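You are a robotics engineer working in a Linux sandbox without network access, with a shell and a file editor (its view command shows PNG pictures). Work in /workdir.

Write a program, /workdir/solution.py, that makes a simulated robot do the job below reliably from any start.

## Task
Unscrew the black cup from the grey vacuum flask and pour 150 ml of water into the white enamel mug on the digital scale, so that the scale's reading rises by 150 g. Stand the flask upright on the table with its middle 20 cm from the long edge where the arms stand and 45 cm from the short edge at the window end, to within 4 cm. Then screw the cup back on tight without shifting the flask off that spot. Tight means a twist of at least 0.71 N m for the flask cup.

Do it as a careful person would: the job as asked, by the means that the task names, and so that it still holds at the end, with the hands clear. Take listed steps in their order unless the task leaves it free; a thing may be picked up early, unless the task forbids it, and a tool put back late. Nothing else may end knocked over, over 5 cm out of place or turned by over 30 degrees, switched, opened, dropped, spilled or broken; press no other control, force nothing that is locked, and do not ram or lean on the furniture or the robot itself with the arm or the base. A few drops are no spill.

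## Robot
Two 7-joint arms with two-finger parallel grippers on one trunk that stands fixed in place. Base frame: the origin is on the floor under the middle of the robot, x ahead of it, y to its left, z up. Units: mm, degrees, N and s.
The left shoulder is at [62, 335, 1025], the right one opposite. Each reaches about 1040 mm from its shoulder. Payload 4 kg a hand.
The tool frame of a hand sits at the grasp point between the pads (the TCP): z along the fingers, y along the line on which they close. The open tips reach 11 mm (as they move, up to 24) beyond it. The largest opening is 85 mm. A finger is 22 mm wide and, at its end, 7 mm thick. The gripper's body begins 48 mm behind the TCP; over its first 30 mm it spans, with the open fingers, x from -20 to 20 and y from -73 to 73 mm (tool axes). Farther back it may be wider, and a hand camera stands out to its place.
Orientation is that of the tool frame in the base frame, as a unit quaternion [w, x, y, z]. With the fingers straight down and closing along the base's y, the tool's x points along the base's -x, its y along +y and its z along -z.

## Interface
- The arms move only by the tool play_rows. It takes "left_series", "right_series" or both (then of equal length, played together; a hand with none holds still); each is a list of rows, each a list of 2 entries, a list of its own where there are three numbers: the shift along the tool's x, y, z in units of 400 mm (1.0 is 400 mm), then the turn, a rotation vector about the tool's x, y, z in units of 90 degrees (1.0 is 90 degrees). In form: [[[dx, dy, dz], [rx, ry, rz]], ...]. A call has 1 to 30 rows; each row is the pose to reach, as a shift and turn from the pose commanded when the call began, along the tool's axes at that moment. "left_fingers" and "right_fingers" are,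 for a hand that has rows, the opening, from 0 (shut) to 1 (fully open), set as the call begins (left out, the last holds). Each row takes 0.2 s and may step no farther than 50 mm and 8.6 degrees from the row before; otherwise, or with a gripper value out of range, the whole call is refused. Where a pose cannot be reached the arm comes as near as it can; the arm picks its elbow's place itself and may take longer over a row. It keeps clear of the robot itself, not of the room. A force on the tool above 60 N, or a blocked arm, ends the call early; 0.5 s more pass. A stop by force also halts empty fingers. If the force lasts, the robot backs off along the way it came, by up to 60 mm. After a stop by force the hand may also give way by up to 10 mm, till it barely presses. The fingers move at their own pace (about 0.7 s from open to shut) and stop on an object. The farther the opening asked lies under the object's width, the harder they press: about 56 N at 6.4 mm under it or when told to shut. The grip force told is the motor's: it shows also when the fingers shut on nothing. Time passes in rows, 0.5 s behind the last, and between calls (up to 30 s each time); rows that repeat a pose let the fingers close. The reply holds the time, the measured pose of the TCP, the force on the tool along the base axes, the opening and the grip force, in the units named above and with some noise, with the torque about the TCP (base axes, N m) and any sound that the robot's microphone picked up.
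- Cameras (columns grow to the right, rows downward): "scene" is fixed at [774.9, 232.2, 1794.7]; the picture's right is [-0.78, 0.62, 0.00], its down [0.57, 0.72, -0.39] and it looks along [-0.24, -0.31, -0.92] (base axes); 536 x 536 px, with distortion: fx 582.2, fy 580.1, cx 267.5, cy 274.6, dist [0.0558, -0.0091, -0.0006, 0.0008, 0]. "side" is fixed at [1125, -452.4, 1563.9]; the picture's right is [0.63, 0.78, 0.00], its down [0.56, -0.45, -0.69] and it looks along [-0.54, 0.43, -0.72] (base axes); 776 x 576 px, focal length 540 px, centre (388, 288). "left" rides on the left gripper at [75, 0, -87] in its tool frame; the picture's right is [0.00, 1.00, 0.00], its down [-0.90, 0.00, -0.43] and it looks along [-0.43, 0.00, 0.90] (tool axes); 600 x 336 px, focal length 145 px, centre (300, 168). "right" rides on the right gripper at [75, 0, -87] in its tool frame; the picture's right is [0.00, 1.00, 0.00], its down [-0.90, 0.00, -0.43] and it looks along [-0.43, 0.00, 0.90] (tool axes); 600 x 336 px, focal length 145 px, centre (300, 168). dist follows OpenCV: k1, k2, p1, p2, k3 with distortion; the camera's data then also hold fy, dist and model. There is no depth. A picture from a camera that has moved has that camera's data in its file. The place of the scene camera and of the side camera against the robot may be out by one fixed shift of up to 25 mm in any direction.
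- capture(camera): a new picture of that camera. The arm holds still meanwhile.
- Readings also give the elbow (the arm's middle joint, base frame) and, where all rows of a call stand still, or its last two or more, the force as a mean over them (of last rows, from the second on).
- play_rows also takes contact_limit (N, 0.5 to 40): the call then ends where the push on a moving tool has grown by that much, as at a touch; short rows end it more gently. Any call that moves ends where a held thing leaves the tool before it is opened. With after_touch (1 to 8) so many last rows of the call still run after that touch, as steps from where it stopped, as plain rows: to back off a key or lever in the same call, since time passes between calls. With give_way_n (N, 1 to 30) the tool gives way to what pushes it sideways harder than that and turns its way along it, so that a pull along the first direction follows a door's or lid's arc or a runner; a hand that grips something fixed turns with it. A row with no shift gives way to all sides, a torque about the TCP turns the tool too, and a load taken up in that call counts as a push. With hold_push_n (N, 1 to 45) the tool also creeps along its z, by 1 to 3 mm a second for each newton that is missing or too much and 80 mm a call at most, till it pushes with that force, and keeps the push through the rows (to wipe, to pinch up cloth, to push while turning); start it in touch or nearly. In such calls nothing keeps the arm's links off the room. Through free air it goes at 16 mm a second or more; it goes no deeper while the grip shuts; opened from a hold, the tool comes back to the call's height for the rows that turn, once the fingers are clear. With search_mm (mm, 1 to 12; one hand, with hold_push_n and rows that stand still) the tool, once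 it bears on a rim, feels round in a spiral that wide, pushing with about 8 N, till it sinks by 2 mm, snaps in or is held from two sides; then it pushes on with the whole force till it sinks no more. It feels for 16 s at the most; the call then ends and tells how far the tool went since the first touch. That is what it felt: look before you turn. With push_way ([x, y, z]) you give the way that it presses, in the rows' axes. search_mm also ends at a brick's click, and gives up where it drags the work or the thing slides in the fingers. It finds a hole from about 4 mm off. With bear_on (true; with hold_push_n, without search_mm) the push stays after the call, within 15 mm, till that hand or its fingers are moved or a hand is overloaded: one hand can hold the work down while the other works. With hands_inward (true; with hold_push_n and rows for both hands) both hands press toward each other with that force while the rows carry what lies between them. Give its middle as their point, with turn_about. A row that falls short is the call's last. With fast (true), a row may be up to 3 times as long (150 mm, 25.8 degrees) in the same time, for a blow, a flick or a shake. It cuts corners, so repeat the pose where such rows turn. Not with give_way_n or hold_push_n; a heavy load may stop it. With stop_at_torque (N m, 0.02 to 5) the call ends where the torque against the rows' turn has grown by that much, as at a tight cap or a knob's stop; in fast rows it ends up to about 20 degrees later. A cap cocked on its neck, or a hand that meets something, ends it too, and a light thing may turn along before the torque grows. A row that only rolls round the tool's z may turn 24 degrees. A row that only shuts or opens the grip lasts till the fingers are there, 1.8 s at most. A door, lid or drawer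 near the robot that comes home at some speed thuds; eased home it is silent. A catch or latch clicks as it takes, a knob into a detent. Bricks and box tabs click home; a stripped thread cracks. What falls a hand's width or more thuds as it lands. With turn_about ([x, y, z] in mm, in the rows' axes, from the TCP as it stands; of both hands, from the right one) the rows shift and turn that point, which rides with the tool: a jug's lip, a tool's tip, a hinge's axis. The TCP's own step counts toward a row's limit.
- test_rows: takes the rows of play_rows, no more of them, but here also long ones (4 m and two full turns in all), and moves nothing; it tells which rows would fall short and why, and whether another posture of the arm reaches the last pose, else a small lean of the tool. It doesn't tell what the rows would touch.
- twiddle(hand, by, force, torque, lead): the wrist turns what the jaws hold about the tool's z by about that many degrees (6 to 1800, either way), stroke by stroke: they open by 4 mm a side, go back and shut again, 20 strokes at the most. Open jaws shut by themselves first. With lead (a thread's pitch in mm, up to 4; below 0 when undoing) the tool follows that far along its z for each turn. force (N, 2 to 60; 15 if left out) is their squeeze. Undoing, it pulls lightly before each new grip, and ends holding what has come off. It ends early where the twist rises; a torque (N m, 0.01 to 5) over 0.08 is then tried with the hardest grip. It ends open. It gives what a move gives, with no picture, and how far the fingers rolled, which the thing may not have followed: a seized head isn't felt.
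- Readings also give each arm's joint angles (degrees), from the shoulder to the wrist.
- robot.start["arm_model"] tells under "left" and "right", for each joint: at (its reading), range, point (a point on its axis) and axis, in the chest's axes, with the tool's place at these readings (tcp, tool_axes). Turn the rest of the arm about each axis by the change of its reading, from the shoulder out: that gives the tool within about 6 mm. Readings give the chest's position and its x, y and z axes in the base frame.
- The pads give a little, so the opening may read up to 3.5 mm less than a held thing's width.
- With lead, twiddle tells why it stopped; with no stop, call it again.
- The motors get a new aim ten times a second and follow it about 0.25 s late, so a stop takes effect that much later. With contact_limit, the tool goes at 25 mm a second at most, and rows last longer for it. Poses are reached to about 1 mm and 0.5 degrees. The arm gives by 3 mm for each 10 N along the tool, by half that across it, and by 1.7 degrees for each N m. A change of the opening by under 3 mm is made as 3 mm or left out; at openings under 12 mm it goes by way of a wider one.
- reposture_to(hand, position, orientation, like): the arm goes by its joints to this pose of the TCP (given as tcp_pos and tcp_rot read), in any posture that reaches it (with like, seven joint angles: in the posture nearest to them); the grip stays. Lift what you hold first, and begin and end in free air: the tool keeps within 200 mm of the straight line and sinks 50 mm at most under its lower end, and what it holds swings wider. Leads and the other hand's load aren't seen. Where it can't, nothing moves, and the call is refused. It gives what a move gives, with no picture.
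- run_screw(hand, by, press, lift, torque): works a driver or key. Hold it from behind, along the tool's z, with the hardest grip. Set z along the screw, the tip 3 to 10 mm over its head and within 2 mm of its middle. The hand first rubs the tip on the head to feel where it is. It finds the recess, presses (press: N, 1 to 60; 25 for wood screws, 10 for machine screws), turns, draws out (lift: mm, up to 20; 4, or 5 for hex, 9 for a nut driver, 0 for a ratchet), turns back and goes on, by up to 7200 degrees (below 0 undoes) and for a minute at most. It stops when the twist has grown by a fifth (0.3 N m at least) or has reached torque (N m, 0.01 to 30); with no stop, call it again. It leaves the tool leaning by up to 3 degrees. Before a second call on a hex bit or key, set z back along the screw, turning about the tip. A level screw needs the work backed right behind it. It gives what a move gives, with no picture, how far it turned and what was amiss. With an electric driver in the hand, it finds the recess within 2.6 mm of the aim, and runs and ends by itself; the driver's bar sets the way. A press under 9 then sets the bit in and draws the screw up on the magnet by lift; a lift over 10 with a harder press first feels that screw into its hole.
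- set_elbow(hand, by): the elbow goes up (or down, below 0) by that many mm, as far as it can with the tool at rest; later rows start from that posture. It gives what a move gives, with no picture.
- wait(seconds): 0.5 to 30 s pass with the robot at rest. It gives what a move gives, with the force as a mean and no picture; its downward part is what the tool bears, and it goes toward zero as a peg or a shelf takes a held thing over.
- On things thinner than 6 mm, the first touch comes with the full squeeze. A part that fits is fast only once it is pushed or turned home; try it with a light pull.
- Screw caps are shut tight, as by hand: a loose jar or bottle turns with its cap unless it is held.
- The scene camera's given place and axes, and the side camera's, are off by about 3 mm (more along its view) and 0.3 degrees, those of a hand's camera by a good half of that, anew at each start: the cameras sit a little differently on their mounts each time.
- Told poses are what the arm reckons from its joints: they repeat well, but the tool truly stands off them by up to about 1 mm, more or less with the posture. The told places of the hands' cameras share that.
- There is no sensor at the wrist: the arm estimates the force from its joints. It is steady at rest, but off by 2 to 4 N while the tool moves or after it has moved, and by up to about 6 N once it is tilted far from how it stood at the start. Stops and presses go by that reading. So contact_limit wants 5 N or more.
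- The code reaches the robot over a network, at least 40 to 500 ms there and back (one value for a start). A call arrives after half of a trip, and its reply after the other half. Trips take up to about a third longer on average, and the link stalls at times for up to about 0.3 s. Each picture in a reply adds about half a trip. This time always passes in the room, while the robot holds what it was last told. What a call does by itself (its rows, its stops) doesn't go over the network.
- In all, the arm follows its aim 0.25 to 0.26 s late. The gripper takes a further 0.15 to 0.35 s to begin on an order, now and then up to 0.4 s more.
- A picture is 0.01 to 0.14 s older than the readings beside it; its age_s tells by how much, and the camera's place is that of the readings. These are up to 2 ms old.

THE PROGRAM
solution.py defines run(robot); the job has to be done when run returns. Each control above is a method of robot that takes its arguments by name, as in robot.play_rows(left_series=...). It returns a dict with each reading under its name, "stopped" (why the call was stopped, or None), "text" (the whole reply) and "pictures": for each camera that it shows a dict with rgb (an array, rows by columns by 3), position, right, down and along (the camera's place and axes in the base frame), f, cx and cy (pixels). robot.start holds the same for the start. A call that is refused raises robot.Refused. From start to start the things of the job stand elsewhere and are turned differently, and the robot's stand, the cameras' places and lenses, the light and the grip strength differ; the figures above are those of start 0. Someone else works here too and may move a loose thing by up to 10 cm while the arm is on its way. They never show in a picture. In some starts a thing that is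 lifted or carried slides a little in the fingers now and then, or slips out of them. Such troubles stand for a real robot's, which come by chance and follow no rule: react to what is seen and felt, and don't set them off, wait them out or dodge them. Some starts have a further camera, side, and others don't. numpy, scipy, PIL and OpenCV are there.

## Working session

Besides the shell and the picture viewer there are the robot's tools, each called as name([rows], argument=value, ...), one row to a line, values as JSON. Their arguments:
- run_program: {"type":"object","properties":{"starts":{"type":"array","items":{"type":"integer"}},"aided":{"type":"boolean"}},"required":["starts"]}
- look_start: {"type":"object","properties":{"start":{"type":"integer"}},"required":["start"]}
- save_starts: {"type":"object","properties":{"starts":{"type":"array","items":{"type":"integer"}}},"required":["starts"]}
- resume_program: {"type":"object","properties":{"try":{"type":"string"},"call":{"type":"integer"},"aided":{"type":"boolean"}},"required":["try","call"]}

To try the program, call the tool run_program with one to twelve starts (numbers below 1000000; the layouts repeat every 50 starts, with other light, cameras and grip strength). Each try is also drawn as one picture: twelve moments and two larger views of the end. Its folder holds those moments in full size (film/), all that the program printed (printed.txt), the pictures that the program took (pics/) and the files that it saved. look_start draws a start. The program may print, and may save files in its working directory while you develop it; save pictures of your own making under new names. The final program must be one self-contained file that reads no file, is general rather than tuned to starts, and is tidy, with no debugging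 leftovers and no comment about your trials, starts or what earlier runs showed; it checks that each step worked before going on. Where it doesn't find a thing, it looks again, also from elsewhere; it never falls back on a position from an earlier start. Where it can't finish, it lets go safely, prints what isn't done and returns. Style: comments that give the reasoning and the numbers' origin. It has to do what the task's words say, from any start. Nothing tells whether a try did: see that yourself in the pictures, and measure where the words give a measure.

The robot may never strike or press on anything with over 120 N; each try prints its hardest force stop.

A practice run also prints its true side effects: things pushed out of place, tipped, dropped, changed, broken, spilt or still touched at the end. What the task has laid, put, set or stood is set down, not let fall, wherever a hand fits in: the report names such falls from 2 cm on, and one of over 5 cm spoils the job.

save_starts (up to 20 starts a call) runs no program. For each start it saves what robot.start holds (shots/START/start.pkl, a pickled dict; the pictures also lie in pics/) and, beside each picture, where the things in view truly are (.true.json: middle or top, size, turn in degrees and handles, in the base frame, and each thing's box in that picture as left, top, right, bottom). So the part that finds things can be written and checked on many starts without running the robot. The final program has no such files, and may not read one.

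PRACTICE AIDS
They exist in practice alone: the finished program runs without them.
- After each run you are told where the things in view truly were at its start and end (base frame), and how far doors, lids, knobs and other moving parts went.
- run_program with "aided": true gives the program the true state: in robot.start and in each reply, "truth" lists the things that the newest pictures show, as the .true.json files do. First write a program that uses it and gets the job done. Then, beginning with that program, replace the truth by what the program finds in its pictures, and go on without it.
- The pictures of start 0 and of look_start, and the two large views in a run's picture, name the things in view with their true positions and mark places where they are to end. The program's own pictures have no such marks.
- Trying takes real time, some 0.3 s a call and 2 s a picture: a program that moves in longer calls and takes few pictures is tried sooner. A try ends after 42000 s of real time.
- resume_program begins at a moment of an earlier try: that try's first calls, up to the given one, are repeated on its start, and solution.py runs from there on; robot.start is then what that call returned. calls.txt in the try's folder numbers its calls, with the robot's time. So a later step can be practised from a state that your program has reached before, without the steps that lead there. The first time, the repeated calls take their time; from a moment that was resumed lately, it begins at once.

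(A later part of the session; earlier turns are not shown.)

View /workdir/dev/z2.png

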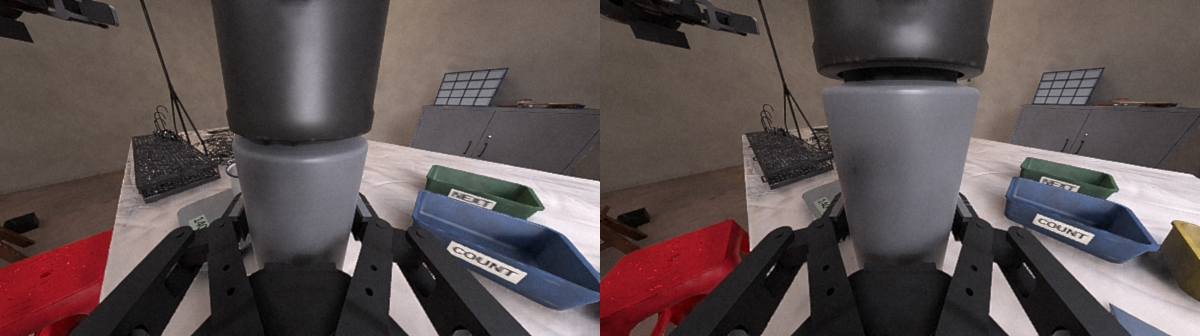

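```bash
cd /workdir && cp dev/final_v2.py solution.py && cmp solution.py runs/026_start49/solution.py && echo same-as-run-026 && grep -c "^def run" solution.py && grep -nE "open\(['\"f]|truth|pickle|imwrite|\.save\(|MODE|TODO|start [0-9]" solution.py; python3 -c "import solution; print('imports ok')"
```

```text
same-as-run-026
1
imports ok
```

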